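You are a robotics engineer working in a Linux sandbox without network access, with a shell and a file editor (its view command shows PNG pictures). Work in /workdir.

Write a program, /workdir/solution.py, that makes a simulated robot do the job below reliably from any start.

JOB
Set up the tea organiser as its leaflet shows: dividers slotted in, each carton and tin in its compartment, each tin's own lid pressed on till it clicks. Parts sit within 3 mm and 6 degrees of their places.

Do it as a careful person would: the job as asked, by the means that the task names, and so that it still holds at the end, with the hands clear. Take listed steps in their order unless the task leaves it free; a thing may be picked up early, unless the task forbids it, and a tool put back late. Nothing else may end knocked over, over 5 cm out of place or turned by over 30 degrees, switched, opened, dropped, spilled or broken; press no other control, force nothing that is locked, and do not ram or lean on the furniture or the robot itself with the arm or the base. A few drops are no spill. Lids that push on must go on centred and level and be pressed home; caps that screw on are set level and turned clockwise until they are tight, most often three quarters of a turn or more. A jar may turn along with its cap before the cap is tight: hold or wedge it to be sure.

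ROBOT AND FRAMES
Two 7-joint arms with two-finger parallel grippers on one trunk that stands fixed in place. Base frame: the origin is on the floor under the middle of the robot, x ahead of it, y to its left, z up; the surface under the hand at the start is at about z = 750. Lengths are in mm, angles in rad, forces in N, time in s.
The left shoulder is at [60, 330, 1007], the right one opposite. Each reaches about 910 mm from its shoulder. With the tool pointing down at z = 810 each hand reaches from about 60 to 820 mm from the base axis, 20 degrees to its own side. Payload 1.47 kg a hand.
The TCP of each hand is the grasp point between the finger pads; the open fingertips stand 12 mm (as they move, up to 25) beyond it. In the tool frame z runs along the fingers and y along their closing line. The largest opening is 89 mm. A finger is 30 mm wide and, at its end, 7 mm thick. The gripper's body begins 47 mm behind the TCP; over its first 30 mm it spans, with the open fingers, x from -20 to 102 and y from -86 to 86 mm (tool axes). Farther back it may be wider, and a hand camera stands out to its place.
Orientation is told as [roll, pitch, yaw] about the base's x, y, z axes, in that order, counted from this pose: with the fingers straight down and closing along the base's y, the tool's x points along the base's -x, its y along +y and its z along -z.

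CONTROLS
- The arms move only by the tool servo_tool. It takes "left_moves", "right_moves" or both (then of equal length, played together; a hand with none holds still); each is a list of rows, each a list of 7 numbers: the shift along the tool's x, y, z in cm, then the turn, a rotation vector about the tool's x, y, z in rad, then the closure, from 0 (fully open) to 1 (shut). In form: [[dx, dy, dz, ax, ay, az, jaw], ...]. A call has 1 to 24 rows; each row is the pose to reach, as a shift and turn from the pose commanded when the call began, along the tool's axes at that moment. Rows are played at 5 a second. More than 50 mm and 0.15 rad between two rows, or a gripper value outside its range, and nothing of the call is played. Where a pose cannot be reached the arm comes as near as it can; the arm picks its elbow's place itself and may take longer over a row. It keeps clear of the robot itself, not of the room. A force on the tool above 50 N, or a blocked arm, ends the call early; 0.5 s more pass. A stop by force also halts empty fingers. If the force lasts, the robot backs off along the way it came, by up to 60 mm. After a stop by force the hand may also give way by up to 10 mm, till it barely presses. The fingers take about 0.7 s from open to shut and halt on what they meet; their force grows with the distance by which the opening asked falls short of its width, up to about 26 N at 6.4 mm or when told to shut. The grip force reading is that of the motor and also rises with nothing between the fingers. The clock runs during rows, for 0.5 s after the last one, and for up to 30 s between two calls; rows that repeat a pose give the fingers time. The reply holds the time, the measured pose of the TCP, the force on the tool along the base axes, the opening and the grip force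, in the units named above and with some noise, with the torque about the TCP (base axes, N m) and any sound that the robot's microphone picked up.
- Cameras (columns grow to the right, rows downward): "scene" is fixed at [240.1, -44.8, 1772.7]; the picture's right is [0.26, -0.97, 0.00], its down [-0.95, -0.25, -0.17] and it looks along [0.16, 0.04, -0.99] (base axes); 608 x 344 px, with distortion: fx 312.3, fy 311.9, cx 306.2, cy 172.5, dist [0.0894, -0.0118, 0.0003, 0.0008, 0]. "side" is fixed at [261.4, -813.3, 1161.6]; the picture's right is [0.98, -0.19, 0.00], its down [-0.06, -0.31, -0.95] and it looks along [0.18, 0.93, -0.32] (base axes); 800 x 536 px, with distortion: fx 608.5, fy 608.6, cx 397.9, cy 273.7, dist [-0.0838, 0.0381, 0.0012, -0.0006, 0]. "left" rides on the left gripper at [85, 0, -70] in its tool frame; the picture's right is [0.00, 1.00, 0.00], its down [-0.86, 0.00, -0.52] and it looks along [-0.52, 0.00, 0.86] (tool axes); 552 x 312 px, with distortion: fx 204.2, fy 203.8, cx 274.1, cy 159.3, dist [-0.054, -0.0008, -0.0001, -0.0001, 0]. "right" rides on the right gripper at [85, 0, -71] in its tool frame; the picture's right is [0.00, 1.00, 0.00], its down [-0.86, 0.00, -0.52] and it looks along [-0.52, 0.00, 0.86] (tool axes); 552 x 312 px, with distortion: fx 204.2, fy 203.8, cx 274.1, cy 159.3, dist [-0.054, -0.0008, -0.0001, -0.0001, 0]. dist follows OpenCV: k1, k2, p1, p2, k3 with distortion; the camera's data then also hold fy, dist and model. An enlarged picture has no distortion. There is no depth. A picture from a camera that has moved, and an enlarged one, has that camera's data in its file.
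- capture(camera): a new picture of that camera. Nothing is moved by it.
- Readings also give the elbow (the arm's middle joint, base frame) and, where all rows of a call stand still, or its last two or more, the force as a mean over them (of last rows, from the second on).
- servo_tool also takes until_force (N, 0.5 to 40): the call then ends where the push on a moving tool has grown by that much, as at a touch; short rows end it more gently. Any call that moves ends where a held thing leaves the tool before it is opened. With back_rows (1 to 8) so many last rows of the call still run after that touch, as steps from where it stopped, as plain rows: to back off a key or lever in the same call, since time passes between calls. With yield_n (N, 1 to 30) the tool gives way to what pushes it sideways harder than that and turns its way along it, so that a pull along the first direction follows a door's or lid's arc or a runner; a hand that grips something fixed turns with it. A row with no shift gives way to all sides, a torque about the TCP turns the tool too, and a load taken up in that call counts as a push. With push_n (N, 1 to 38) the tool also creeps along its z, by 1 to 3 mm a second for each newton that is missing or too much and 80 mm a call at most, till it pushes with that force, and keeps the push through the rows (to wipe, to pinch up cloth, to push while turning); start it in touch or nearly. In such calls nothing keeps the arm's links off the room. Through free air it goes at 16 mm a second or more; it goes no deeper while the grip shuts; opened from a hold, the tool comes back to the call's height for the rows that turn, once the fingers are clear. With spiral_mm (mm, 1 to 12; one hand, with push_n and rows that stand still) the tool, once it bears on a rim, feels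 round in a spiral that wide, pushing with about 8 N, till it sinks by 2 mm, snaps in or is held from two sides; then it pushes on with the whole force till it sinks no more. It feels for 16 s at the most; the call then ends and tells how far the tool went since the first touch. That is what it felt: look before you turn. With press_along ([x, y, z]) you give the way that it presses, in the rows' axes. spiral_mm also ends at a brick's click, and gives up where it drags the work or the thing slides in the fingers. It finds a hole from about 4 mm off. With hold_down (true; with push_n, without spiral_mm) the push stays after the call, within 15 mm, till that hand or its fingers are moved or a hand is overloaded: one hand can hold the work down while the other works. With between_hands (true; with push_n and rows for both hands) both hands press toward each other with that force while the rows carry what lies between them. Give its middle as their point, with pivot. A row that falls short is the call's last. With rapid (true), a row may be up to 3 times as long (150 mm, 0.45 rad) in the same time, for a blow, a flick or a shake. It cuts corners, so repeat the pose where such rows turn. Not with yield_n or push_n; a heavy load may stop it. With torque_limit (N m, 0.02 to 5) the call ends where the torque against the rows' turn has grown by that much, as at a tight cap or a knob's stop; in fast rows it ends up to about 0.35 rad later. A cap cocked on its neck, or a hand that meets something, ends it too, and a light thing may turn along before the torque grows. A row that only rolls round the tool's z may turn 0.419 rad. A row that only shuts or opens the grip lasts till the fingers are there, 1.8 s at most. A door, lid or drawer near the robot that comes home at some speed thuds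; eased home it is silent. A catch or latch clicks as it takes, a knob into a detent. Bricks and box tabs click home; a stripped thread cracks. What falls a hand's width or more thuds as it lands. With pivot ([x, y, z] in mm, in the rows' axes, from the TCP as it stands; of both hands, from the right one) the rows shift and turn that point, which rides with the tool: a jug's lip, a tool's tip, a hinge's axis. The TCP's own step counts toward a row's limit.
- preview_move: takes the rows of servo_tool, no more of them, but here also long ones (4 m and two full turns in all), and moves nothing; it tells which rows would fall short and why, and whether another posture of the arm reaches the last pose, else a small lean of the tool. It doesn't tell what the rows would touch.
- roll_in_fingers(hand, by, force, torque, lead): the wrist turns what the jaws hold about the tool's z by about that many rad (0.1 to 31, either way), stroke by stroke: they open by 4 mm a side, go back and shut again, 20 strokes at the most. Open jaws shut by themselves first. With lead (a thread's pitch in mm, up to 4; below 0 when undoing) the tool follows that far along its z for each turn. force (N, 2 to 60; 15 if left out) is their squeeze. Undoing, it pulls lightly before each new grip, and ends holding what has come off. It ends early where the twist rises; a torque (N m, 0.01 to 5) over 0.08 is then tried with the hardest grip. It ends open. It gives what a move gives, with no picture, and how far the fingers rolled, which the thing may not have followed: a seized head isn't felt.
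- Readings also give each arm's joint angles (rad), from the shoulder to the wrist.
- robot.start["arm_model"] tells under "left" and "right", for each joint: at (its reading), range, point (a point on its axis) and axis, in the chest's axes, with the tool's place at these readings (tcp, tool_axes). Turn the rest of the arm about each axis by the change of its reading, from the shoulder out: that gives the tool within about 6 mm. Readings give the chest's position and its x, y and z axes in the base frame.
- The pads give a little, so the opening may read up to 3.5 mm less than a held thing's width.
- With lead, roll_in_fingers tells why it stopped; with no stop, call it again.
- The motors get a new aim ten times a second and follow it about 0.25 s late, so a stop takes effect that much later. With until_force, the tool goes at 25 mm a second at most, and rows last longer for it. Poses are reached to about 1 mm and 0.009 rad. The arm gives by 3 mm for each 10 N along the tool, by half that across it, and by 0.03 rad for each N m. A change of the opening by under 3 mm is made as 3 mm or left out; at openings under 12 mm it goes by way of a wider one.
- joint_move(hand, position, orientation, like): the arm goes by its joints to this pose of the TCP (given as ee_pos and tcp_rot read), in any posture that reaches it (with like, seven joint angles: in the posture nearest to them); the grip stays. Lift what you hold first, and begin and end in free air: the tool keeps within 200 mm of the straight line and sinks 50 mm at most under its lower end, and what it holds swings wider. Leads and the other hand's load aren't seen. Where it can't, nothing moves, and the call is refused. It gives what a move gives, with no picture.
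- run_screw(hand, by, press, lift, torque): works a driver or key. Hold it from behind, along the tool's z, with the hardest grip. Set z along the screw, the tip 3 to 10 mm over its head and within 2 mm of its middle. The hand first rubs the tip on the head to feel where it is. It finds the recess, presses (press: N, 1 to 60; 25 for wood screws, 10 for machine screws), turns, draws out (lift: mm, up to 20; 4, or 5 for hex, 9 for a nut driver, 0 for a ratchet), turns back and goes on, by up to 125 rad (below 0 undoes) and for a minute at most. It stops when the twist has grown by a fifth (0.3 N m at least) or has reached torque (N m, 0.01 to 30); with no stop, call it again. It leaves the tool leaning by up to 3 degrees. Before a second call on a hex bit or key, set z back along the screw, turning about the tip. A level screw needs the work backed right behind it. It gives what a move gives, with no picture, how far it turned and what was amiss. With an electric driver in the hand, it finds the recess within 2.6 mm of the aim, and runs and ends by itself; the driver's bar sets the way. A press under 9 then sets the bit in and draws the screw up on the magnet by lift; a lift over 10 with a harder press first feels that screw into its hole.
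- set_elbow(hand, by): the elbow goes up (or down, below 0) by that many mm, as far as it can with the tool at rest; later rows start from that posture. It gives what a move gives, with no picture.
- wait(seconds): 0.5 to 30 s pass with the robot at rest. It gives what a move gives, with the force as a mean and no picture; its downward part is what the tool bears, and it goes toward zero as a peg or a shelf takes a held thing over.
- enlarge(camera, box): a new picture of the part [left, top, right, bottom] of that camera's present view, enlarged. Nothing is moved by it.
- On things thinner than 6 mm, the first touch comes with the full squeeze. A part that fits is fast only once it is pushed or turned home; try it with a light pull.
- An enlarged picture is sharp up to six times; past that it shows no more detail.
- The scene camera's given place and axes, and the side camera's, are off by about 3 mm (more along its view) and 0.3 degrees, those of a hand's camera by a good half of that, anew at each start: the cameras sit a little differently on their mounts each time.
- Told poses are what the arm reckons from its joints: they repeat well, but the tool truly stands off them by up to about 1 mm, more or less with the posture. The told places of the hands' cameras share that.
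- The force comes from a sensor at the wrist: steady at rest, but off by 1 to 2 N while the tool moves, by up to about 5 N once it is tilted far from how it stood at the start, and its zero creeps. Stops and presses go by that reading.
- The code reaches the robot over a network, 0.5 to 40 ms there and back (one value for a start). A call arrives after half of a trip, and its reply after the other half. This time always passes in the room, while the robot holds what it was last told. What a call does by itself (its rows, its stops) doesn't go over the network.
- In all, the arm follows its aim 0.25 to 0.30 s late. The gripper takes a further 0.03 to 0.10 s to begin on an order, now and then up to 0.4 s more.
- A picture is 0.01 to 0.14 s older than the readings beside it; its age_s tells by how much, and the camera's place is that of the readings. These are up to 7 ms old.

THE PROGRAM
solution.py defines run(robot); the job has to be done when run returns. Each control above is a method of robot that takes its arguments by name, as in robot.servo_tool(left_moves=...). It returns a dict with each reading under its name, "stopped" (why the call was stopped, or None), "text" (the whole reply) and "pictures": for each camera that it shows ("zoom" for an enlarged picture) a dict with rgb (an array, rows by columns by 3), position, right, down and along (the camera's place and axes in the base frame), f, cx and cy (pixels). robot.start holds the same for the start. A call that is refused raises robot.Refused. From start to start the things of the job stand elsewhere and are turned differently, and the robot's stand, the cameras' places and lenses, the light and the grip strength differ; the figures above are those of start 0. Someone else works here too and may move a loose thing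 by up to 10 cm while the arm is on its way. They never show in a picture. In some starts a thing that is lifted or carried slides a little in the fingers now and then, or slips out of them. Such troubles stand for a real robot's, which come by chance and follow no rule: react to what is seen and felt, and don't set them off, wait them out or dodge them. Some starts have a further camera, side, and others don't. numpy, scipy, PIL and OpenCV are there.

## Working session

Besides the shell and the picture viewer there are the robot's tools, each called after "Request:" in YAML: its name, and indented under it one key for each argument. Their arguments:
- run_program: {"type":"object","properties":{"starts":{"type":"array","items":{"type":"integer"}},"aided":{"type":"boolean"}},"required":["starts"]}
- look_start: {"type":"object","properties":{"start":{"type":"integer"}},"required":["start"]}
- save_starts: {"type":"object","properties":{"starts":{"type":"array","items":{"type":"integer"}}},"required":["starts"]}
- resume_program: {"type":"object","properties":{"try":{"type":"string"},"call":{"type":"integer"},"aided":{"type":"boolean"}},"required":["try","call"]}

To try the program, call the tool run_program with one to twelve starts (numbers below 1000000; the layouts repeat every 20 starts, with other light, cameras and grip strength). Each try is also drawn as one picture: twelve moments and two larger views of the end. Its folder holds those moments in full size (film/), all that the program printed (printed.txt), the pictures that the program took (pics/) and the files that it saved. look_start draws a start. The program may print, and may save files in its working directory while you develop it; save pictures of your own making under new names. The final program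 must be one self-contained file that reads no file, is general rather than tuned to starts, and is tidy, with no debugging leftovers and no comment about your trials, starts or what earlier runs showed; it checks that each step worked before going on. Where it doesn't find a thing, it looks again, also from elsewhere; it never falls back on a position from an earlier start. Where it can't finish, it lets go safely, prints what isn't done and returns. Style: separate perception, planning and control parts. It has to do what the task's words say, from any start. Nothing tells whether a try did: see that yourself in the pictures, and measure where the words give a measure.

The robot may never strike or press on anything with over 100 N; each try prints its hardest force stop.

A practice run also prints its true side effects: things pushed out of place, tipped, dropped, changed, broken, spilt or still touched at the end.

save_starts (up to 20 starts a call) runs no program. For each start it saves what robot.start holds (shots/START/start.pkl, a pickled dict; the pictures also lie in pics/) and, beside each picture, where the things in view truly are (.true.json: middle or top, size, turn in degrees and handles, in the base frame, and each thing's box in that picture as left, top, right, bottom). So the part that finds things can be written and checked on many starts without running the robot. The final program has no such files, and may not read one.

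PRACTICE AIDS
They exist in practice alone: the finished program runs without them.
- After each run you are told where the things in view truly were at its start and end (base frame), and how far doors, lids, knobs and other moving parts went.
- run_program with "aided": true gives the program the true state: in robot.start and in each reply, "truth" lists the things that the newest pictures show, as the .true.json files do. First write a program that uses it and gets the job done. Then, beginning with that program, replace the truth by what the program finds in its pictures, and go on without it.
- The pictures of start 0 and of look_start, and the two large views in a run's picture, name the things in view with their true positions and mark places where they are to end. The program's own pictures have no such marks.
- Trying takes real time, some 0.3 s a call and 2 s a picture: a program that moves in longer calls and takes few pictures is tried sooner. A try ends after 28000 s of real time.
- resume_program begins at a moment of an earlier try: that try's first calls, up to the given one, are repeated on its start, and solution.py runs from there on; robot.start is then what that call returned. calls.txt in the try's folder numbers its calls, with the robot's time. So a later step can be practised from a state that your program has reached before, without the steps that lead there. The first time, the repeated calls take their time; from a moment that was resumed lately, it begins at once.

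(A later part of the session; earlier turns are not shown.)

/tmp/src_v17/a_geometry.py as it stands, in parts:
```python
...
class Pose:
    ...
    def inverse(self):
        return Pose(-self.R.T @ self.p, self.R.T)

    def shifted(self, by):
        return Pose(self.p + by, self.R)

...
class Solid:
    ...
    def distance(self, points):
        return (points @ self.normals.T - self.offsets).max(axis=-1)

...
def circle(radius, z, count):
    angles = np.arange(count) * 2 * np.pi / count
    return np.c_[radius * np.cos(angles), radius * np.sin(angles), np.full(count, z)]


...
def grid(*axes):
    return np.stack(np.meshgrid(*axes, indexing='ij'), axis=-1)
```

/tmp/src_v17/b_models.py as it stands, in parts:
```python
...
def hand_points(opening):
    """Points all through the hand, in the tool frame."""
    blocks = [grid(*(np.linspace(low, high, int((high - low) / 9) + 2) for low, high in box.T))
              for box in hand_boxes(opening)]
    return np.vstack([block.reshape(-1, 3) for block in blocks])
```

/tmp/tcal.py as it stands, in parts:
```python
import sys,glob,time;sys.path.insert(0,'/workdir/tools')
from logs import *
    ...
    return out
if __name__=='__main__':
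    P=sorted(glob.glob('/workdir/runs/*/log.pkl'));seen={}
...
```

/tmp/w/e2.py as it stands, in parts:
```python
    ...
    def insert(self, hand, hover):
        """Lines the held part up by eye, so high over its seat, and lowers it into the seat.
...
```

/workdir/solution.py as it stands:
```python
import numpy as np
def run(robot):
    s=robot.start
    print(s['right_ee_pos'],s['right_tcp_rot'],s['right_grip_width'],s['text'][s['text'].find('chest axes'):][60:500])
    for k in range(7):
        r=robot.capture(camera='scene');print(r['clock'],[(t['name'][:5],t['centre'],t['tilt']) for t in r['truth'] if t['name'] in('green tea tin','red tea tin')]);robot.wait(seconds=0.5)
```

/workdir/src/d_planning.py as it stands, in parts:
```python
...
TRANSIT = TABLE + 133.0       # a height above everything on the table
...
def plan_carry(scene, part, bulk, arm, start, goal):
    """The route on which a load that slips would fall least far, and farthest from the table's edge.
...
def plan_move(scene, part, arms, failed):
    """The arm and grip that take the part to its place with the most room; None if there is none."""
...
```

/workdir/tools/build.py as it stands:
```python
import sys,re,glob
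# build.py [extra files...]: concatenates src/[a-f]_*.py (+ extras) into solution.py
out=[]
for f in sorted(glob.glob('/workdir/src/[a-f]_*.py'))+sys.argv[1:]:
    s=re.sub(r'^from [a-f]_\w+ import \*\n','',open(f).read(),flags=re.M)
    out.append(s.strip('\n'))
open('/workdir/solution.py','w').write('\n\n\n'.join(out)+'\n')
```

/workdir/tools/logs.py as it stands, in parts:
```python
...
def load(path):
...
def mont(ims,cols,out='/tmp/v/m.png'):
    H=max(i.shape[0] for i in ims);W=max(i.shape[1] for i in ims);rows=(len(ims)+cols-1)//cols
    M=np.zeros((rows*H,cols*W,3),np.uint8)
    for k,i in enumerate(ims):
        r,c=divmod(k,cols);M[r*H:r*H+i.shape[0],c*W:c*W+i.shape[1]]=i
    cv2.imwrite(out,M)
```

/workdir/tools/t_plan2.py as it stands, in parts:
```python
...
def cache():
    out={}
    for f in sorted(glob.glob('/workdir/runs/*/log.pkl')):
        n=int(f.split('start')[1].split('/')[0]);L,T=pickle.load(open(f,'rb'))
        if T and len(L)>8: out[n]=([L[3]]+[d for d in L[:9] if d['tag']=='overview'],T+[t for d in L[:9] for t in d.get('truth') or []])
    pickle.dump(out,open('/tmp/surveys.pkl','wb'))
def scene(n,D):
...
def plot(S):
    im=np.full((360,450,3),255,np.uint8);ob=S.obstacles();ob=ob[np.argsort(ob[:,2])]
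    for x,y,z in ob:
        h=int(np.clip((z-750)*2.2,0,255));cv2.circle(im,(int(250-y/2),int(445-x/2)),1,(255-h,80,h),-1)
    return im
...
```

```bash
cd /workdir && pkill -f tcal.py; ls -la /tmp/surveys.pkl; cat > tools/t_route.py <<'E'
import sys;sys.path.insert(0,'/workdir/tools')
from t_plan2 import *
def one(n):
    S=scene(n,pickle.load(open('/tmp/surveys.pkl','rb')));im=plot(S);cv2.putText(im,str(n),(5,20),0,0.6,(0,0,0),2);out=[]
    px=lambda p:(int(250-p[1]/2),int(445-p[0]/2))
    g=grid(np.arange(120,880,4.),np.arange(-480,480,4.),[750.]).reshape(-1,3)
    for p in g[abs(S.table.distance(g))<2]: cv2.circle(im,px(p),0,(0,0,0),-1)
    for p in S.parts[2:]:
        pl=plan_move(S,p,arms,[])
        if pl is None: p.pose=p.home.pose@p.place;continue
        up={'divider': RIM - FLOOR + 3.0, 'lid': TRANSIT - TABLE - FLOOR - LID_SEAT}.get(p.kind,RIM-FLOOR+10)
        a,b=p.pose@pl.grip,(p.home.pose@pl.seat@pl.grip).shifted(UP*up);p.pose=None
        bulk=np.vstack([hand_points(pl.width),pl.grip.inverse()@p.shape.points]);t=time.process_time()
        r=plan_carry(S,p,bulk,pl.arm,a,b);t=time.process_time()-t;f=[(q@bulk)[:,2].min()-750 for q in r]
        for q,h in zip(r,f): cv2.circle(im,px(q.p),2,(0,160,0) if h<45 else (0,200,255) if h<70 else (0,0,0),-1)
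        if p.kind=='tin': out.append(' '.join('%d'%x for x in f[::max(1,len(f)//10)]))
        p.pose=p.home.pose@pl.seat
    return im,'%d t%.1f %s'%(n,t,' | '.join(out))
if __name__=='__main__':
    from multiprocessing import Pool
    D=pickle.load(open('/tmp/surveys.pkl','rb'));L={}
    for n in sorted(D): L[n%20]=n
    R=Pool(2).map(one,[L[k] for k in sorted(L)],1)
    print(*[r[1] for r in R],sep='\n');mont([r[0][30:380,60:440] for r in R],5,'/tmp/m.png')
E
OMP_NUM_THREADS=1 OPENBLAS_NUM_THREADS=1 timeout 550 python3 tools/t_route.py
```

```text
-rw-r--r-- 1 agent agent 90202477 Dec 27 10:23 /tmp/surveys.pkl
0 t0.1 20 20 35 35 35 38 62 62 62 62 62 62 62 66 90 114 138 138 | 20 62 62 62 68 92 92 92 92 114 | 20 20 20 20 20 20 38 62 70 94 94 94 94 94
21 t0.2 20 20 20 20 35 35 35 35 38 62 62 62 62 66 90 114 138 138 | 20 20 35 35 35 35 44 92 92 114 | 20 20 20 20 20 38 62 62 62 70 94 94
22 t0.2 20 20 35 35 38 62 62 62 62 62 62 62 62 66 90 114 138 138 | 20 38 62 62 65 92 92 92 92 114 114 | 20 20 20 20 20 20 20 20 20 22 46 70 94 94 94 94 94 94
23 t0.1 20 20 35 35 38 62 62 62 90 138 | 20 20 20 20 35 35 35 35 62 92 92 92 114 | 20 20 20 20 20 38 62 62 62 70 94 94 94 94
24 t0.2 20 20 20 35 35 35 38 62 62 62 62 62 62 62 66 90 114 138 138 | 20 62 62 62 62 92 92 92 92 92 114 | 20 20 20 38 62 62 70 94 94 94 94
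25 t0.1 20 35 35 35 35 62 62 62 66 114 138 | 38 62 62 62 62 62 62 68 92 92 92 92 92 92 92 92 114 114 114 | 20 20 20 20 20 20 20 38 62 62 62 67 91 94 94
26 t0.2 20 20 20 35 35 35 38 62 66 114 138 | 20 20 20 35 35 35 68 92 92 114 | 20 20 20 20 38 62 62 62 62 70 94 94
47 t0.3 20 20 20 20 20 38 62 62 62 62 62 62 66 90 114 138 138 | 38 62 62 62 92 92 92 92 92 114 | 20 20 20 20 20 46 94 94 94 94 94
28 t0.1 20 35 38 62 62 62 62 62 62 66 90 114 138 138 | 39 39 32 31 31 90 138 138 138 138 114 | 20 38 62 62 62 62 70 94 94 94
29 t0.1 20 20 20 35 35 62 62 62 90 138 | 20 20 35 35 35 35 44 92 92 114 | 20 38 62 62 62 62 70 94 94 94
30 t0.1 38 62 62 70 94 94 94 94 70 66 90 114 138 138 138 | 20 20 35 35 35 62 92 92 92 114 | 20 20 20 20 20 20 20 20 20 38 62 62 62 62 70 94 94
31 t0.2 20 20 20 35 35 38 62 62 90 138 | 20 20 35 35 35 41 89 92 92 114 | 20 20 38 62 62 62 62 70 94 94 94
32 t0.1 42 66 90 114 114 138 138 138 138 138 138 138 138 138 138 138 138 | 20 20 20 20 20 42 66 90 114 114 114 114 114 114 114 114 114 114 114 | 20 44 92 114 114 114 92 92 92 94 94
33 t0.1 20 20 20 66 114 138 138 138 138 138 138 | 42 66 90 114 114 114 114 114 114 114 114 114 114 | 20 62 62 62 62 62 68 92 92 94
34 t0.2 38 86 86 86 86 86 86 86 62 62 90 138 | 20 36 36 36 36 35 35 35 35 35 35 41 65 89 92 92 92 114 114 | 20 20 20 20 20 38 62 62 62 62 62 62 70 94 94
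35 t0.1 20 20 20 35 35 38 62 62 62 62 66 90 114 138 138 | 20 20 20 20 35 35 35 41 89 92 92 114 | 20 20 20 20 20 38 62 62 62 70 94 94 94
36 t0.2 20 20 36 36 20 35 62 62 66 114 138 | 20 20 20 35 35 38 68 92 92 114 | 20 38 62 62 70 94 94 94 94 94
37 t0.1 20 35 35 35 35 62 62 62 90 138 | 20 35 35 35 35 62 92 92 92 114 | 20 20 38 62 62 62 62 62 70 94 94
38 t0.1 20 20 20 38 62 62 62 66 114 138 138 | 20 20 35 35 35 35 62 92 92 92 114 | 20 20 20 20 22 46 70 94 94 94 94 94 94 94 94
```

View /tmp/m.png

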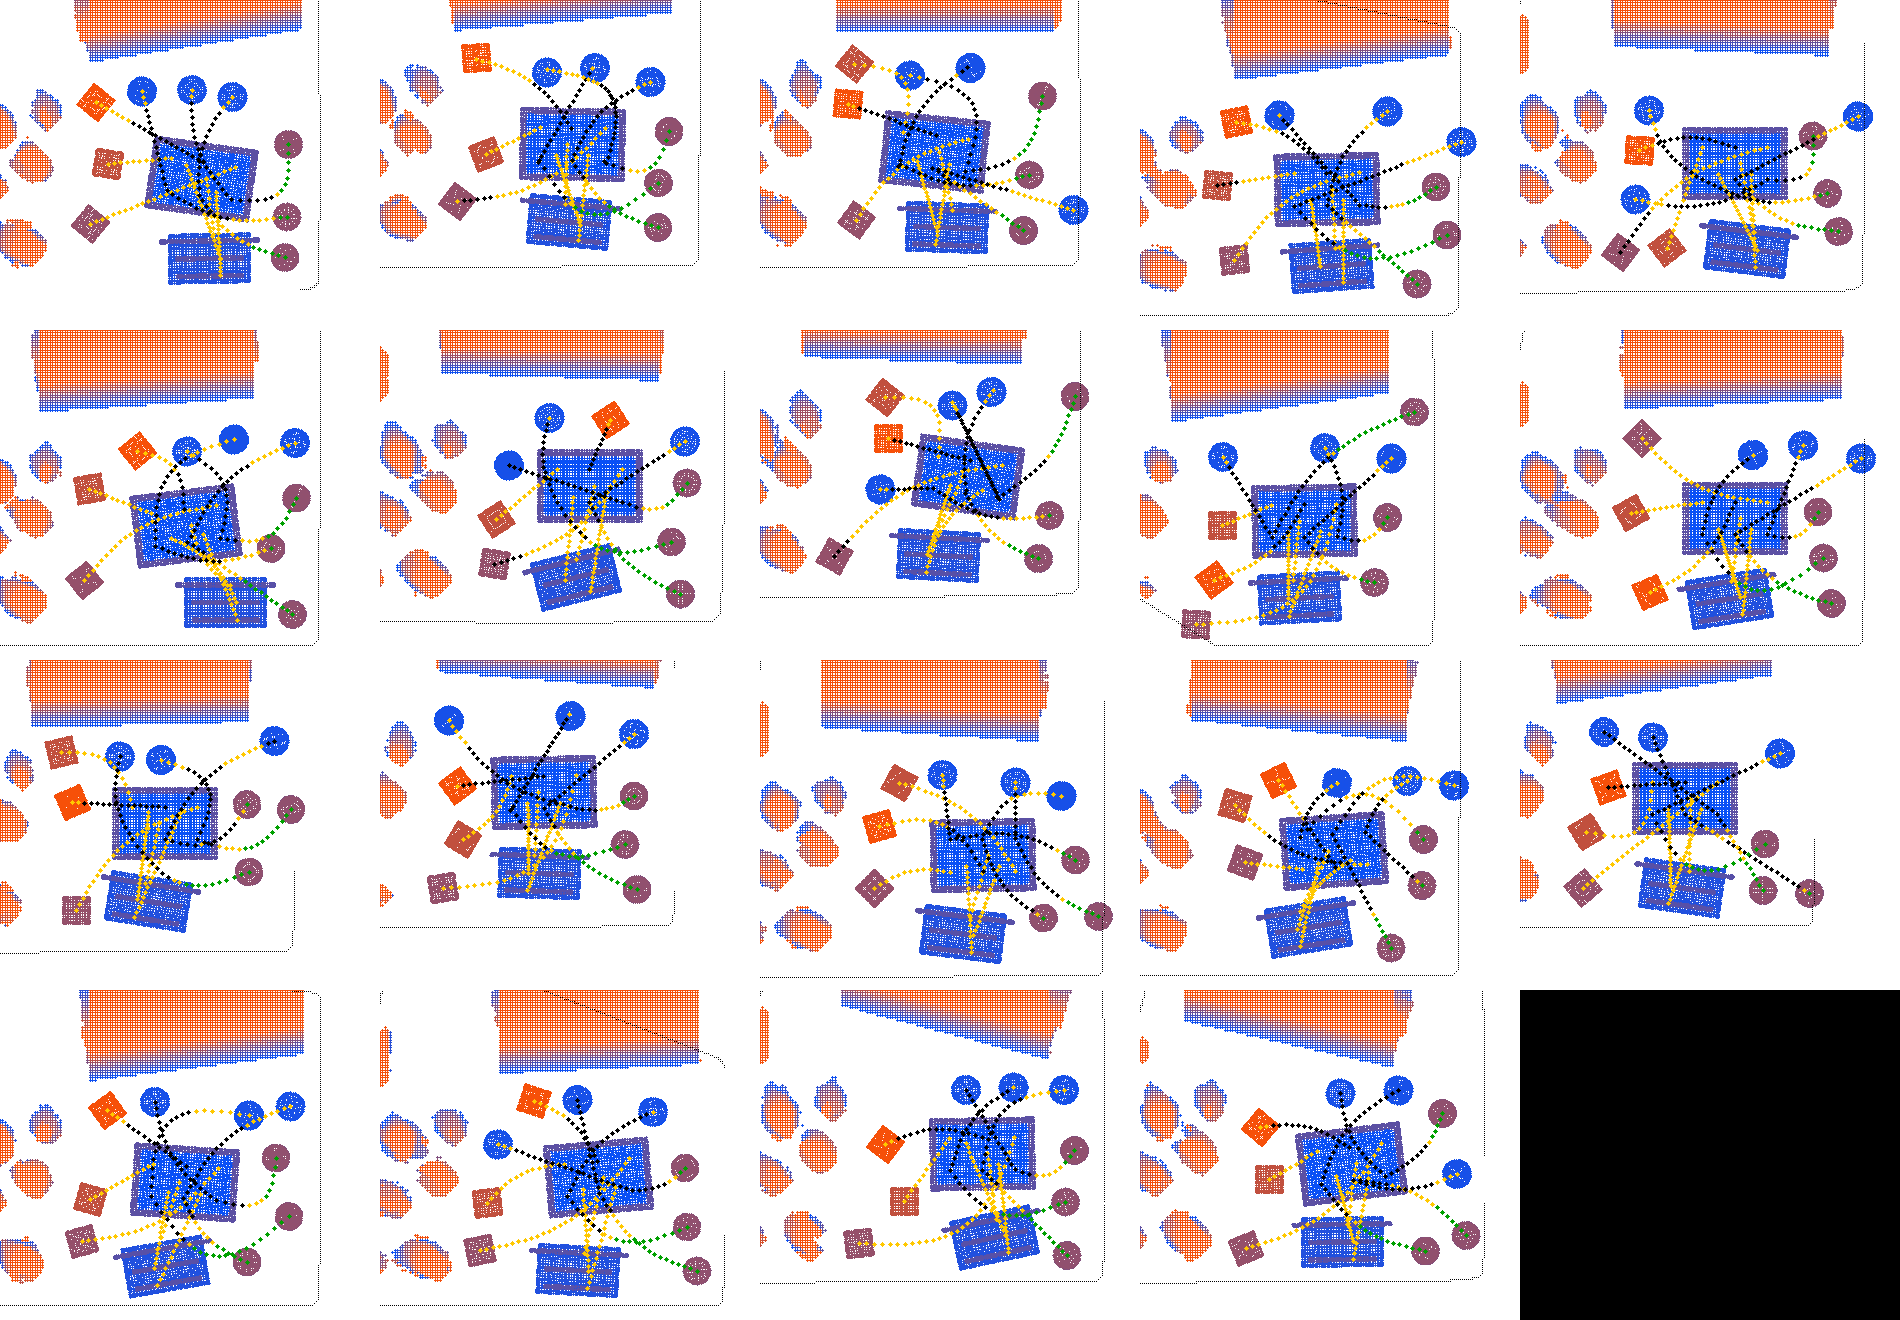

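```bash
cd /workdir && ls src tools && python3 tools/build.py tools/x_debug.py && wc -l solution.py && python3 -m pyflakes solution.py | head
```

```text
src:
a_geometry.py
b_models.py
c_perception.py
d_planning.py
e_control.py
f_job.py

tools:
build.py
data.py
divs.py
ed.py
explib.py
grade.py
joints.py
logs.py
mont.py
probe_truth.py
rs.sh
slips.py
snap.sh
t_any.py
t_cases.py
t_drag.py
t_drag2.py
t_dragview.py
t_find.py
t_find2.py
t_find3.py
t_held.py
t_held_collect.py
t_label_collect.py
t_plan.py
t_plan2.py
t_plan3.py
t_route.py
t_search.py
t_survey.py
t_survey2.py
t_tones.py
tr.sh
x_adjust.py
x_adjust2.py
x_collect.py
x_debug.py
x_drop.py
x_hem.py
x_label.py
x_liddrop.py
x_motion.py
x_press.py
x_press2.py
x_probe.py
x_restore.py
x_short.py
x_snap.py
2565 solution.py
python3.13: No module named pyflakes
```

```bash
cd /workdir && cat src/d_*.py
```

```text
from c_perception import *
# ======================================================================================
# Planning
# ======================================================================================

TRANSIT = TABLE + 133.0       # a height above everything on the table
HIGH = TRANSIT + 66.0         # the height of an empty hand's TCP when it travels by the joints
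GRIP_DEPTH = {'divider': 18.0, 'carton': 24.0, 'tin': 16.5, 'closed tin': 16.5, 'lid': 8.6}
APPROACH_GAP, RELEASE_GAP = 5.0, 2.3      # between each finger and the part
MAX_TILT = 0.88               # of the tool, where it works near the table
MEETING = np.array([450.0, 0.0, 1030.0])  # where one hand passes a part to the other


class Arm:
    """What an arm can reach with its elbow up and its tool pointing about down."""
    SPIN_LIMIT = 2.75
    HAND = hand_points(62.0)

    def __init__(self, side):
        self.side, self.shoulder = side, np.array([60.0, 330.0 * side, 1007.0])
        self.columns = self.shoulder[:2] * [(1, 1), (1, -1)]      # on which the two arms stand
        self.rest = np.array([340.0, 470.0 * side, 1060.0])

    def bearing(self, point):
        return np.arctan2(*(point - self.shoulder)[1::-1])

    def spin(self, pose):
        """The angle of the last joint."""
        return wrap(self.side * (pose.yaw - self.bearing(pose.p)) - np.pi)

    def pose_at(self, point, spin):
        point = np.array(point, float)
        spin = np.clip(spin, -self.SPIN_LIMIT, self.SPIN_LIMIT)
        return tool_pose(*point, self.bearing(point) + self.side * (spin + np.pi))

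    def nearest_pose(self, point, yaw):
        return self.pose_at(point, self.spin(tool_pose(*point, yaw)))

    def lookout(self, point, spin):
        """A pose from which the camera looks down at the point on a slant, as far as the arm reaches."""
        offset = (self.pose_at(point, spin) @ (50, 0, 0) - self.shoulder)[:2]
        offset = unit(offset) * np.clip(np.linalg.norm(offset), 260, 640)
        return self.pose_at((*(self.shoulder[:2] + offset), HIGH + 20), spin)

    def wrist(self, pose):
        """The wrist's place, counted from the shoulder."""
        return pose @ (0, 0, -247.0) - 76.0 * turn(UP * self.bearing(pose.p))[:, 0] - self.shoulder

    def stretch(self, pose):
        return np.linalg.norm(self.wrist(pose))

    def reaches(self, pose, height):
        """Whether the tool can come down to the pose from the height."""
        return (abs(self.spin(pose)) < self.SPIN_LIMIT
                and all(140 < self.stretch(end) < 628 for end in (pose, pose.at_height(height)))
                and np.linalg.norm((pose @ self.HAND)[:, None, :2] - self.columns, axis=2).min() > 105)

    def posture(self, pose):
        """Joint angles for about that pose.  The elbow stands a little outward: with the upper arm
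        upright the shoulder is singular, and passing there would wind its first joint to the end."""
        upper, fore, outward = 298.0, 351.0, 0.4
        stretch = np.clip(self.stretch(pose), fore - upper + 1, upper + fore - 1)
        forward = (np.arccos(unit(self.wrist(pose))[2]) - 0.17
                   - np.arccos((upper ** 2 + stretch ** 2 - fore ** 2) / (2 * upper * stretch)))
        heading, swing = -self.side * self.bearing(pose.p), np.arctan2(outward, forward)
        shoulder = heading - swing, np.hypot(outward, forward), swing
        if shoulder[0] < -2.6:
            shoulder = heading, forward, 0.0
        return [float(angle) for angle in (*shoulder, 1.9, -0.3, 1.2, self.spin(pose))]

    def route(self, start, goal, least_height, bow=0.0):
        """Poses from over the start to over the goal, each at least at its least_height(pose).
        The way bends to the left by the bow, a share of its length.  The wrist turns the way that it can."""
        ends = [np.r_[pose.p, self.spin(pose), tool_pose(*pose.p, pose.yaw).twist_to(pose)]
                for pose in (start, goal)]
        change = ends[1] - ends[0]
        count = int(max(np.linalg.norm(change[:2]) / 13, np.linalg.norm(change[3:]) / 0.075)) + 2
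        states = np.linspace(*ends, count)
        states[:, :3] += np.outer(bow * np.sin(np.linspace(0, np.pi, count)), np.cross(UP, change[:3]))
        poses = [self.pose_at(state[:3], state[3]).nudged(state[4:]) for state in states]
        poses[0], poses[-1] = start, goal
        heights = np.array([least_height(pose) for pose in poses])
        heights[[0, -1]] = np.maximum(heights[[0, -1]], (start.p[2], goal.p[2]))
        apart = abs(np.arange(count)[:, None] - np.arange(count))
        heights = (heights - 24.0 * np.maximum(apart - 1, 0)).max(axis=1)
        return [pose.at_height(height) for pose, height in zip(poses, heights)]


def carrying_height(scene, bulk, floor):
    """A function that tells how high the tool must be in a pose for its bulk to pass over everything."""
    tall = scene.clutter[scene.clutter[:, 2] > TABLE + 35] * (1, 1, 0) + UP * (TRANSIT - 20)
    parts, clutter = Relief(scene.obstacles(), 15.0), Relief(tall, 25.0)

    def least_height(pose):
        points = pose @ bulk
        under = np.maximum(parts.at(points), clutter.at(points)).clip(min=floor)
        return pose.p[2] + (under + 20 - points[:, 2]).max()

    return least_height


def plan_carry(scene, part, bulk, arm, start, goal):
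    """The route on which a load that slips would fall least far, and farthest from the table's edge.
    A tin, which can roll off the table, keeps low till it has to pass over something."""
    least_height = carrying_height(scene, bulk, TABLE if part.shape.barrel else TABLE + RIM)
    options = []
    for bow in (0.0, 0.12, -0.12, 0.24, -0.24, 0.36, -0.36):
        route = arm.route(start, goal, least_height, bow)
        if bow == 0 or all(arm.reaches(pose, pose.p[2]) for pose in route):
            falls = np.array([(pose @ bulk)[:, 2].min() - TABLE for pose in route])
            inland = np.maximum(-scene.table.distance(np.array([pose.p for pose in route])), 0)
            options.append(((1 + 2 * bow ** 2) * (falls / (100 + inland)).sum(), route))
    return min(options, key=lambda option: option[0])[1]


def clearance(tool, opening, obstacles):
    """The least distance between the hand and the obstacles as it comes along its axis to the pose."""
    low, high = hand_boxes(opening).transpose(1, 0, 2)
    low[:, 2] = -np.inf
    local = tool.inverse() @ obstacles
    near = local[((local > low.min(axis=0) - 15) & (local < high.max(axis=0) + 15)).all(axis=1)][:, None]
    gaps = np.maximum(low - near, near - high)
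    distances = np.linalg.norm(np.maximum(gaps, 0), axis=2) + np.minimum(gaps.max(axis=2), 0)
    return distances.min(initial=15.0)


def ground_clearance(tool, opening):
    corners = np.array([list(product(*box.T)) for box in hand_boxes(opening)])
    return (tool @ corners)[..., 2].min() - TABLE


@dataclass
class Plan:
    arm: Arm
    grip: Pose                # the tool in the part's frame
    width: float              # of the part between the fingers
    gap: float                # between each finger and the part, as the hand comes at it
    seat: Pose = None         # where the part is to go, in its home's frame

    @property
    def opening(self):
        return self.width + 2 * self.gap


def gap_for(room):
    """The gap that lets the fingers pass midway between the part and what stands next to it."""
    return np.clip((RELEASE_GAP + room) / 2, RELEASE_GAP, APPROACH_GAP)


def failures_near(tool, failed):
    """How many of the tool poses that have failed are like this one."""
    return sum(abs(tool.twist_to(pose) * [1, 1, 1, 40, 40, 40]).max() < 12 for pose in failed)


# ---- Moving an upright part to its place -------------------------------------------------

def grip_on(part, yaw, lean):
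    """The tool's pose in the part's frame.  A divider is held with one end under the camera.
    Leaning fingers take a lid near their lower corners, which alone reach down its low wall."""
    length, width, height = part.shape.size
    along = {'divider': length / 2 - 87.5, 'lid': 8.0 * np.sign(lean)}.get(part.kind, 0.0)
    depth = GRIP_DEPTH[part.kind] - 15.7 * abs(np.sin(lean)) * (part.kind == 'lid')
    tips = tool_pose(0, 0, height - depth, yaw).nudged([along, 0, 0, 0, lean, 0])
    return tips.backed(fingertip(width))


def plan_move(scene, part, arms, failed):
    """The arm and grip that take the part to its place with the most room; None if there is none."""
    width = part.shape.size[1]
    count = round(2 * np.pi / (part.shape.symmetry or np.pi / 24))
    yaws = np.arange(count) * 2 * np.pi / count
    turns = [0] if part.label_read else range(count)
    around_pick, around_place = scene.obstacles(part), scene.obstacles(part, part.home)
    best_merit, best, best_room = -np.inf, None, 0.0
    for lean in (0.0, 0.12, -0.12, 0.22, -0.22, 0.32, -0.32):
        grips = [grip_on(part, yaw, lean) for yaw in yaws]
        height = TRANSIT + grips[0].p[2]
        picks = [part.pose @ grip for grip in grips]
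        drops = [part.home.pose @ part.place @ grip for grip in grips]
        pick_room = [clearance(pose, width + 2 * RELEASE_GAP, around_pick) for pose in picks]
        drop_room = [clearance(pose, width + 2 * RELEASE_GAP, around_place) for pose in drops]
        for arm in arms:
            drop_spins = {j: arm.spin(pose) for j, pose in enumerate(drops) if arm.reaches(pose, height)}
            for i in (i for i, pose in enumerate(picks) if pick_room[i] > 0 and arm.reaches(pose, height)):
                effort = 8 * abs(lean) + 0.003 * arm.stretch(picks[i]) + 3 * failures_near(picks[i], failed)
                for k in (k for k in turns if (i + k) % count in drop_spins):
                    j = (i + k) % count
                    room = min(pick_room[i], drop_room[j])
                    merit = (min(room, 4.0) + 0.2 * min(pick_room[i], 12.0) + 0.3 * min(drop_room[j], 6.0)
                             - effort - 0.1 * abs(drop_spins[j] - arm.spin(picks[i])))
                    if merit > best_merit:
                        seat = part.place @ Pose.level(0, 0, 0, yaws[k])
                        best_merit, best_room = merit, room
                        best = Plan(arm, grips[i], width, gap_for(pick_room[i]), seat)
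        if best_room > 0.5:
            break
    return best


# ---- Standing up a part that has fallen --------------------------------------------------

def any_grips(shape, direction, spread):
    """All grips that come within the spread (rad) of the direction, in the part's frame.
    Each is told as its firmness, the tool's pose and the width between the fingers."""
    skin = shape.skin(2.0)[0] - shape.middle
    closings = np.eye(3) if shape.symmetry else [UP, *circle(1, 0, 24)[:12]]
    for closing, angle in product(closings, np.arange(24) * np.pi / 12):
        approach = turn(closing * angle) @ (UP if closing[2] < 0.5 else np.eye(3)[1])
        across, width = np.cross(closing, approach), 2 * (skin @ closing).max()
        if width > 80 or approach @ direction < np.cos(spread):
            continue
        face = skin[skin @ closing > width / 2 - 0.15] @ np.column_stack([across, approach])
        for offset, depth, side in product((0, -20, 20, -40, 40), (31, 22, 15, 8.5, 5.5, 2.7), (1, -1)):
            under = face[abs(face[:, 0] - offset) < 11]
            if len(under) > 3 and depth > min(np.ptp(under[:, 1]), 5):
                tip = under[:, 1].min() + depth
                lever = np.linalg.norm(under[under[:, 1] < tip].mean(axis=0))
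                tips = Pose(shape.middle + offset * across + tip * approach,
                            np.column_stack([side * across, side * closing, approach]))
                yield np.log(min(depth, 15)) * 2 - lever / 20, tips.backed(fingertip(width)), width


def stands_up(grip, width):
    """Whether a hand with that grip can stand the part upright on the table."""
    return -grip.R[2, 2] > np.cos(MAX_TILT) and ground_clearance(grip.shifted(UP * TABLE), width) > 0.5


def rescue_grips(part, failed):
    """The grips that a part allows as it lies, each with its merit and width.  The best come first:
    those that can stand it up."""
    options, own = [], part.pose @ part.shape.points
    for firmness, grip, width in any_grips(part.shape, -part.pose.R[2], MAX_TILT):
        tool = part.pose @ grip
        lays_down = part.kind == 'carton' and grip.R[2, 2] < 0.75
        gain = (9 - 2 * grip.tilt) * stands_up(grip, width) + 6 * lays_down - 3 * (width > 60)
        options.append((firmness + gain - 3 * tool.tilt - 3 * failures_near(tool, failed), grip, width))
    for merit, grip, width in sorted(options, key=lambda option: -option[0]):
        tool = part.pose @ grip
        if ground_clearance(tool, width) > 0.5 and clearance(tool, width + 2 * RELEASE_GAP + 6, own) > 0.5:
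            yield merit, grip, width


def easiest_arm(arms, *poses):
    """The arm that comes down to the poses with most ease; None if neither can."""
    able = [arm for arm in arms if all(arm.reaches(pose, HIGH) for pose in poses)]
    return min(able, key=lambda arm: abs(arm.stretch(poses[0]) - 420) + 40 * abs(arm.spin(poses[0])),
               default=None)


def plan_rescue(scene, part, arms, failed):
    """The best grip on a part however it lies that the things around leave room for, or None."""
    obstacles = scene.obstacles(part)
    best_merit, best = -np.inf, None
    for merit, grip, width in rescue_grips(part, failed):
        if merit + 4.0 < best_merit:
            break
        arm = easiest_arm(arms, part.pose @ grip)
        room = clearance(part.pose @ grip, width + 2 * RELEASE_GAP, obstacles)
        if arm and room > -0.5 and merit + min(room, 4.0) > best_merit:
            best_merit, best = merit + min(room, 4.0), Plan(arm, grip, width, gap_for(room))
    return best


def free_shifts(scene, part, directions, limit):
    """Shifts in the directions, the shortest first, by which a part can slide without meeting anything."""
    points, clutter = part.pose @ part.shape.points, Relief(scene.clutter, 5.0)
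    solids = scene.solids(part, *scene.riders(part))
    least_gap = min(1.0, *(solid.distance(points).min() for solid in solids)) - 1.5

    def free(moved):
        return (scene.table.distance(moved.mean(axis=0)) < -15 and (clutter.at(moved) <= TABLE).all()
                and all(solid.distance(moved).min() > least_gap for solid in solids))

    for distance in np.arange(5, limit, 5.0):
        directions = [direction for direction in directions if free(points + distance * direction)]
        yield from (distance * direction for direction in directions)


def way_out(scene, part, arms):
    """The shortest shift that brings a part to where there is room to grip it, or None."""
    obstacles = scene.obstacles(part)
    heights = Relief(obstacles, 0.0)
    tools = [(part.pose @ grip, part.pose @ grip @ hand_points(width + 2), width + 2 * RELEASE_GAP)
             for _, grip, width in islice(rescue_grips(part, []), 16)]
    for shift in free_shifts(scene, part, circle(1, 0, 120), 170):
        for tool, hand, opening in tools:
            if ((heights.at(hand + shift) < hand[:, 2]).all() and easiest_arm(arms, tool.shifted(shift))
                    and clearance(tool.shifted(shift), opening, obstacles) > 1.0):
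                return shift
    return None


def way_aside(scene, part, limit):
    """The longest shift of the stand away from a part that lies next to it, or None."""
    points = part.pose @ part.shape.points
    if part.holder or min(solid.distance(points).min() for solid in scene.stand.solids()) > 20:
        return None
    across = scene.stand.pose.R[:, 1]
    away = across * np.sign(across @ (scene.stand.pose.p - points.mean(axis=0)))
    return max(free_shifts(scene, scene.stand, [away], limit), key=np.linalg.norm, default=None)


def plan_drag(scene, part, shift, arms):
    """The arm and the pose in which its shut fingers can bear on a part and shift it so, or None."""
    riders, points = scene.riders(part), part.pose @ part.shape.skin(2.0)[0]
    pile = np.vstack([points, *(rider.pose @ rider.shape.points for rider in riders)])
    middle, obstacles = part.pose @ part.shape.middle, scene.obstacles(part, *riders)
    for offset in sorted(grid(*[np.arange(-18, 19, 6.0)] * 2).reshape(-1, 2), key=np.linalg.norm):
        options = []
        for yaw in np.arange(24) * np.pi / 12:
            tips = tool_pose(*(middle[:2] + offset), TABLE, yaw)
            under = points[(abs(tips.inverse() @ points)[:, :2] < (16, 7)).all(axis=1)]
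            start = tips.at_height(under[:, 2].max(initial=TABLE) + fingertip(0))
            path = [start.shifted(share * shift) for share in (0, 0.5, 1)]
            if len(under) and (arm := easiest_arm(arms, *path)) and clearance(start, 0, pile) > -0.5:
                options.append((min(clearance(pose, 0, obstacles) for pose in path), arm, start))
        room, *plan = max(options, key=lambda option: option[0], default=[0.0])
        if room > 1.0:
            return plan
    return None


def plan_handover(shape, giver, taker):
    """How the taker (an arm) gets a grip from above on what the giver's plan holds: the taker's plan,
    and the poses in which the part could be offered.  The tools lean toward each other."""
    bulk = giver.grip @ np.vstack([hand_points(giver.width), hand_points(giver.width + 2 * APPROACH_GAP)])
    options = []
    for firmness, grip, width in any_grips(shape, -UP, 0.1):
        if stands_up(grip, width):
            plan = Plan(taker, grip, width, 2 * APPROACH_GAP)
            cameras_together = grip.R[:, 0] @ giver.grip.R[:, 0]
            room = min(clearance(grip, plan.opening, bulk), 8.0)
            options.append((firmness + room + 0.3 * cameras_together, plan))
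    plan = max(options, key=lambda option: option[0])[1]
    giving, taking = giver.grip.R[:, 2], plan.grip.R[:, 2]
    in_part = axes_from(taking - giving, taking + giving + 0.01 * giver.grip.R[:, 0])
    opposed = giving @ taking < -0.8
    poses = []
    for roll in np.arange(-5.9, 6) * np.pi / 6 if opposed else (0.0, -0.4, 0.4):
        axes = turn([0, roll, 0]) @ axes_from(np.array([0, giver.arm.side, 0]), -UP) @ in_part.T
        poses.append(Pose(MEETING - axes @ shape.middle, axes))
    if opposed:
        poses.sort(key=lambda pose: -(pose @ giver.grip).R[2, 0] - (pose @ plan.grip).R[2, 0])
    return plan, poses


def stance(shape, plan):
    """How the plan's grip can put a part on the table: upright if it can, else lying as low as it can."""
    if stands_up(plan.grip, plan.width):
        return Pose(UP * TABLE)
    _, closing, approach = plan.grip.R.T
    sides = circle(1, 0, 4 if shape.symmetry else 24)
    ups = [up for up in (-UP, *sides) if -approach @ up > np.cos(MAX_TILT)]
    up = min(ups or [-approach], key=lambda up: np.ptp(shape.points @ up) + approach @ up)
    axes = axes_from(UP, np.eye(3)[1]) @ axes_from(up, closing).T
    return Pose(UP * (TABLE - (shape.points @ up).min()) - (axes @ shape.middle) * (1, 1, 0), axes)


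def plan_set_down(scene, part, plan, start):
    """The tool's pose that puts the held part on a free spot of the table near the start, or None.
    A carton that has to lie is laid so that a slanted grip can get at its top."""
    rest, obstacles = stance(part.shape, plan), scene.obstacles()
    grips = [rest @ plan.grip]
    if part.kind == 'carton' and abs(rest.R[2, 2]) < 0.5:
        slanted = [rest @ grip_on(part, k * np.pi / 2, np.pi / 4) for k in range(4)]
        grips.append(min(slanted, key=lambda tool: tool.R[2, 2]))
    spots = grid(*(np.arange(low, high, 12.0) for low, high in WORK_AREA.T), [0.0]).reshape(-1, 3)
    spots = spots[abs(np.linalg.norm((spots - plan.arm.shoulder)[:, :2], axis=1) - 440) < 170]
    outline = rest @ part.shape.skin(12.0)[0]
    options = []
    for margin in (30.0, 15.0):
        relief = Relief(obstacles, margin)
        for turned in (Pose.level(0, 0, 0, k * np.pi / 6) for k in range(12)):
            prints = spots[:, None] + turned @ outline
            free = (relief.at(prints) <= TABLE).all(axis=1)
            free[free] = (scene.table.distance(prints[free]) < -margin).all(axis=1)
            effort = 40 * abs(wrap((turned @ grips[0]).yaw - start.yaw)) - 8 * margin
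            options += [(effort + np.linalg.norm((spot - start.p)[:2]), turned.shifted(spot))
                        for spot in spots[free]]
    for _, place in sorted(options, key=lambda option: option[0]):
        tools = [place @ grip for grip in grips]
        if all(plan.arm.reaches(tool, HIGH) for tool in tools) and all(
                clearance(tool, plan.width + 2 * APPROACH_GAP, obstacles) > 10 for tool in tools):
            return tools[0]
    return None
```

Request:
run_program:
  starts: [136,137,100]
  aided: true

```text
start 136: the program ran to its end; ended at 836 s after 514 calls; force stops 0; side effects: none; picture: runs/080_start136/film.png
truly, at the start (base frame, mm): tea organiser middle [455.0, -57.0, 771.0], turned -85.0 degrees; long divider middle [304.0, -18.0, 772.0], turned -93.0 degrees; short divider middle [234.0, -14.0, 772.0], turned -93.0 degrees; short divider middle [269.0, -16.0, 772.0], turned -93.0 degrees; red tea tin middle [356.0, -234.0, 783.0], turned 11.0 degrees; green tea tin middle [268.0, -254.0, 783.0], turned 177.0 degrees; blue tea tin middle [474.0, -230.0, 783.0], turned 25.0 degrees; sugar carton middle [404.0, 165.0, 794.0], turned -173.0 degrees; stirrer carton middle [608.0, 72.0, 806.0], turned -18.0 degrees; sweetener carton middle [309.0, 180.0, 784.0], turned -168.0 degrees; red tin lid middle [586.0, -166.0, 755.0], turned -78.0 degrees; green tin lid middle [610.0, -15.0, 755.0], turned -21.0 degrees; blue tin lid middle [521.0, 144.0, 755.0], turned 171.0 degrees; large paper cup middle [293.0, 290.0, 796.0], turned -43.0 degrees; medium paper cup middle [453.0, 265.0, 789.0], turned -70.0 degrees; divider stand middle [269.0, -16.0, 757.0], turned -93.0 degrees
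truly, at the end (base frame, mm): tea organiser middle [455.0, -56.0, 771.0], turned -85.0 degrees; long divider middle [455.0, -56.0, 774.0], turned -85.0 degrees; short divider middle [458.0, -88.0, 774.0], turned -175.0 degrees; short divider middle [453.0, -23.0, 774.0], turned -175.0 degrees; red tea tin middle [418.0, 8.0, 789.0], turned -85.0 degrees; green tea tin middle [422.0, -58.0, 789.0], turned -85.0 degrees; blue tea tin middle [428.0, -124.0, 789.0], turned -85.0 degrees; sugar carton middle [482.0, 12.0, 800.0], turned -175.0 degrees; stirrer carton middle [488.0, -54.0, 812.0], turned 4.0 degrees; sweetener carton middle [493.0, -119.0, 790.0], turned -175.0 degrees; red tin lid middle [418.0, 8.0, 819.0], turned -50.0 degrees; green tin lid middle [422.0, -58.0, 819.0], turned 29.0 degrees; blue tin lid middle [428.0, -124.0, 819.0], turned 116.0 degrees; small paper cup middle [288.0, 410.0, 780.0], turned -43.0 degrees; medium paper cup middle [413.0, 360.0, 789.0], turned -43.0 degrees; large paper cup middle [293.0, 545.0, 783.0], turned 47.0 degrees
OFF red tea tin [-2.   1.2 -0. ] 0.0
OFF red tin lid [-2.   1.2 -0. ] 3.2143746265910064e-16
GRADE n 12 worst 2.3 mm 1 deg
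277 t425 green tin it slipped out of the fingers
calls 513 setbacks 1 real 498

start 137: the program ran to its end; ended at 1798 s after 628 calls; force stops 0; side effects: none; picture: runs/080_start137/film.png
truly, at the start (base frame, mm): tea organiser middle [502.0, -65.0, 771.0], turned -89.0 degrees; long divider middle [369.0, -82.0, 772.0], turned -78.0 degrees; short divider middle [301.0, -96.0, 772.0], turned -78.0 degrees; short divider middle [335.0, -89.0, 772.0], turned -78.0 degrees; red tea tin middle [406.0, -231.0, 783.0], turned 85.0 degrees; green tea tin middle [299.0, -234.0, 783.0], turned -96.0 degrees; blue tea tin middle [509.0, -249.0, 783.0], turned 25.0 degrees; sugar carton middle [407.0, 92.0, 794.0], turned -180.0 degrees; stirrer carton middle [521.0, 129.0, 806.0], turned 53.0 degrees; sweetener carton middle [323.0, 182.0, 784.0], turned 97.0 degrees; red tin lid middle [635.0, -127.0, 755.0], turned -135.0 degrees; green tin lid middle [630.0, -228.0, 755.0], turned 166.0 degrees; blue tin lid middle [630.0, -32.0, 755.0], turned -88.0 degrees; pizza square middle [595.0, -406.0, 769.0], turned -86.0 degrees; pizza square middle [675.0, -406.0, 769.0], turned -95.0 degrees; pizza square middle [595.0, -484.0, 769.0], turned -93.0 degrees
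truly, at the end (base frame, mm): tea organiser middle [502.0, -65.0, 771.0], turned -89.0 degrees; long divider middle [502.0, -65.0, 774.0], turned -89.0 degrees; short divider middle [503.0, -98.0, 774.0], turned -180.0 degrees; short divider middle [502.0, -32.0, 774.0], turned 1.0 degrees; red tea tin middle [406.0, -231.0, 783.0], turned 85.0 degrees; green tea tin middle [299.0, -234.0, 783.0], turned -96.0 degrees; blue tea tin middle [509.0, -249.0, 783.0], turned 25.0 degrees; sugar carton middle [348.0, 143.0, 794.0], turned -177.0 degrees; stirrer carton middle [521.0, 129.0, 806.0], turned 53.0 degrees; sweetener carton middle [535.0, -130.0, 790.0], turned 90.0 degrees; red tin lid middle [635.0, -127.0, 755.0], turned -135.0 degrees; green tin lid middle [630.0, -228.0, 755.0], turned 166.0 degrees; blue tin lid middle [630.0, -32.0, 755.0], turned -88.0 degrees; small paper cup middle [338.0, 410.0, 780.0], turned -43.0 degrees; large paper cup middle [343.0, 545.0, 783.0], turned 47.0 degrees; large paper cup middle [343.0, 290.0, 796.0], turned -43.0 degrees
Stopped (sugar carton: it was not found). Not done: sugar carton, stirrer carton, green tin, red tin, blue tin, green lid, red lid, blue lid.
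OFF red tea tin [229.3 -66.4  -6. ] 174.0
OFF green tea tin [ 165.4 -173.4   -6. ] 7.0
OFF blue tea tin [119.1  36.3  -6. ] 114.0
OFF sugar carton [-145.7 -182.8   -6. ] 2.0
OFF stirrer carton [-193.6  -10.1   -6. ] 38.0
OFF red tin lid [129.3 164.4 -64. ] 3.3439654794441124e-15
OFF green tin lid [165.2 157.6 -64. ] 1.0276852860964124e-14
OFF blue tin lid [-95.8 161.1 -64. ] 1.1514089428942128e-16
GRADE n 12 worst 239.7 mm 174 deg
211 t0 sugar carton it is not where it was seen
230 t0 sugar carton it was not found
248 t0 sugar carton it was not found
266 t0 sugar carton it was not found
284 t0 sugar carton it was not found
calls 627 setbacks 24 real 1376

start 100: the program ran to its end; ended at 896 s after 621 calls; force stops 0; side effects: none; picture: runs/080_start100/film.png
truly, at the start (base frame, mm): tea organiser middle [472.0, -23.0, 771.0], turned -98.0 degrees; long divider middle [348.0, -39.0, 772.0], turned -89.0 degrees; short divider middle [278.0, -40.0, 772.0], turned -89.0 degrees; short divider middle [313.0, -39.0, 772.0], turned -89.0 degrees; red tea tin middle [396.0, -194.0, 783.0], turned -86.0 degrees; green tea tin middle [315.0, -190.0, 783.0], turned -168.0 degrees; blue tea tin middle [541.0, -197.0, 783.0], turned -113.0 degrees; sugar carton middle [502.0, 164.0, 794.0], turned -9.0 degrees; stirrer carton middle [625.0, 188.0, 806.0], turned 51.0 degrees; sweetener carton middle [382.0, 199.0, 784.0], turned 140.0 degrees; red tin lid middle [647.0, 96.0, 755.0], turned 58.0 degrees; green tin lid middle [636.0, -85.0, 755.0], turned -6.0 degrees; blue tin lid middle [650.0, -4.0, 755.0], turned 99.0 degrees; medium paper cup middle [503.0, 315.0, 789.0], turned -70.0 degrees; large paper cup middle [343.0, 340.0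, 796.0], turned -43.0 degrees; small paper cup middle [610.0, 290.0, 780.0], turned 98.0 degrees
truly, at the end (base frame, mm): tea organiser middle [473.0, -22.0, 771.0], turned -98.0 degrees; long divider middle [473.0, -22.0, 774.0], turned -98.0 degrees; short divider middle [468.0, -54.0, 774.0], turned 172.0 degrees; short divider middle [478.0, 10.0, 774.0], turned -8.0 degrees; red tea tin middle [451.0, 48.0, 789.0], turned -98.0 degrees; green tea tin middle [441.0, -17.0, 789.0], turned -98.0 degrees; blue tea tin middle [433.0, -82.0, 789.0], turned -98.0 degrees; sugar carton middle [515.0, 38.0, 800.0], turned -8.0 degrees; stirrer carton middle [506.0, -26.0, 812.0], turned -9.0 degrees; sweetener carton middle [496.0, -92.0, 790.0], turned 82.0 degrees; red tin lid middle [451.0, 48.0, 819.0], turned 42.0 degrees; green tin lid middle [441.0, -17.0, 819.0], turned 8.0 degrees; blue tin lid middle [433.0, -82.0, 819.0], turned 106.0 degrees; small paper cup middle [338.0, 460.0, 780.0], turned -43.0 degrees; large paper cup middle [343.0, 340.0, 796.0], turned -43.0 degrees; medium paper cup middle [463.0, 410.0, 789.0], turned -43.0 degrees
truly, parts that move: pizza box right front ear turns from 90 (shut) to 0 (open) degrees: -0 at the start, -0 to -0 on the way, -0 at the end
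GRADE n 12 worst 1.6 mm 1 deg
192 t254 long divider it does not go in
calls 620 setbacks 1 real 540
```

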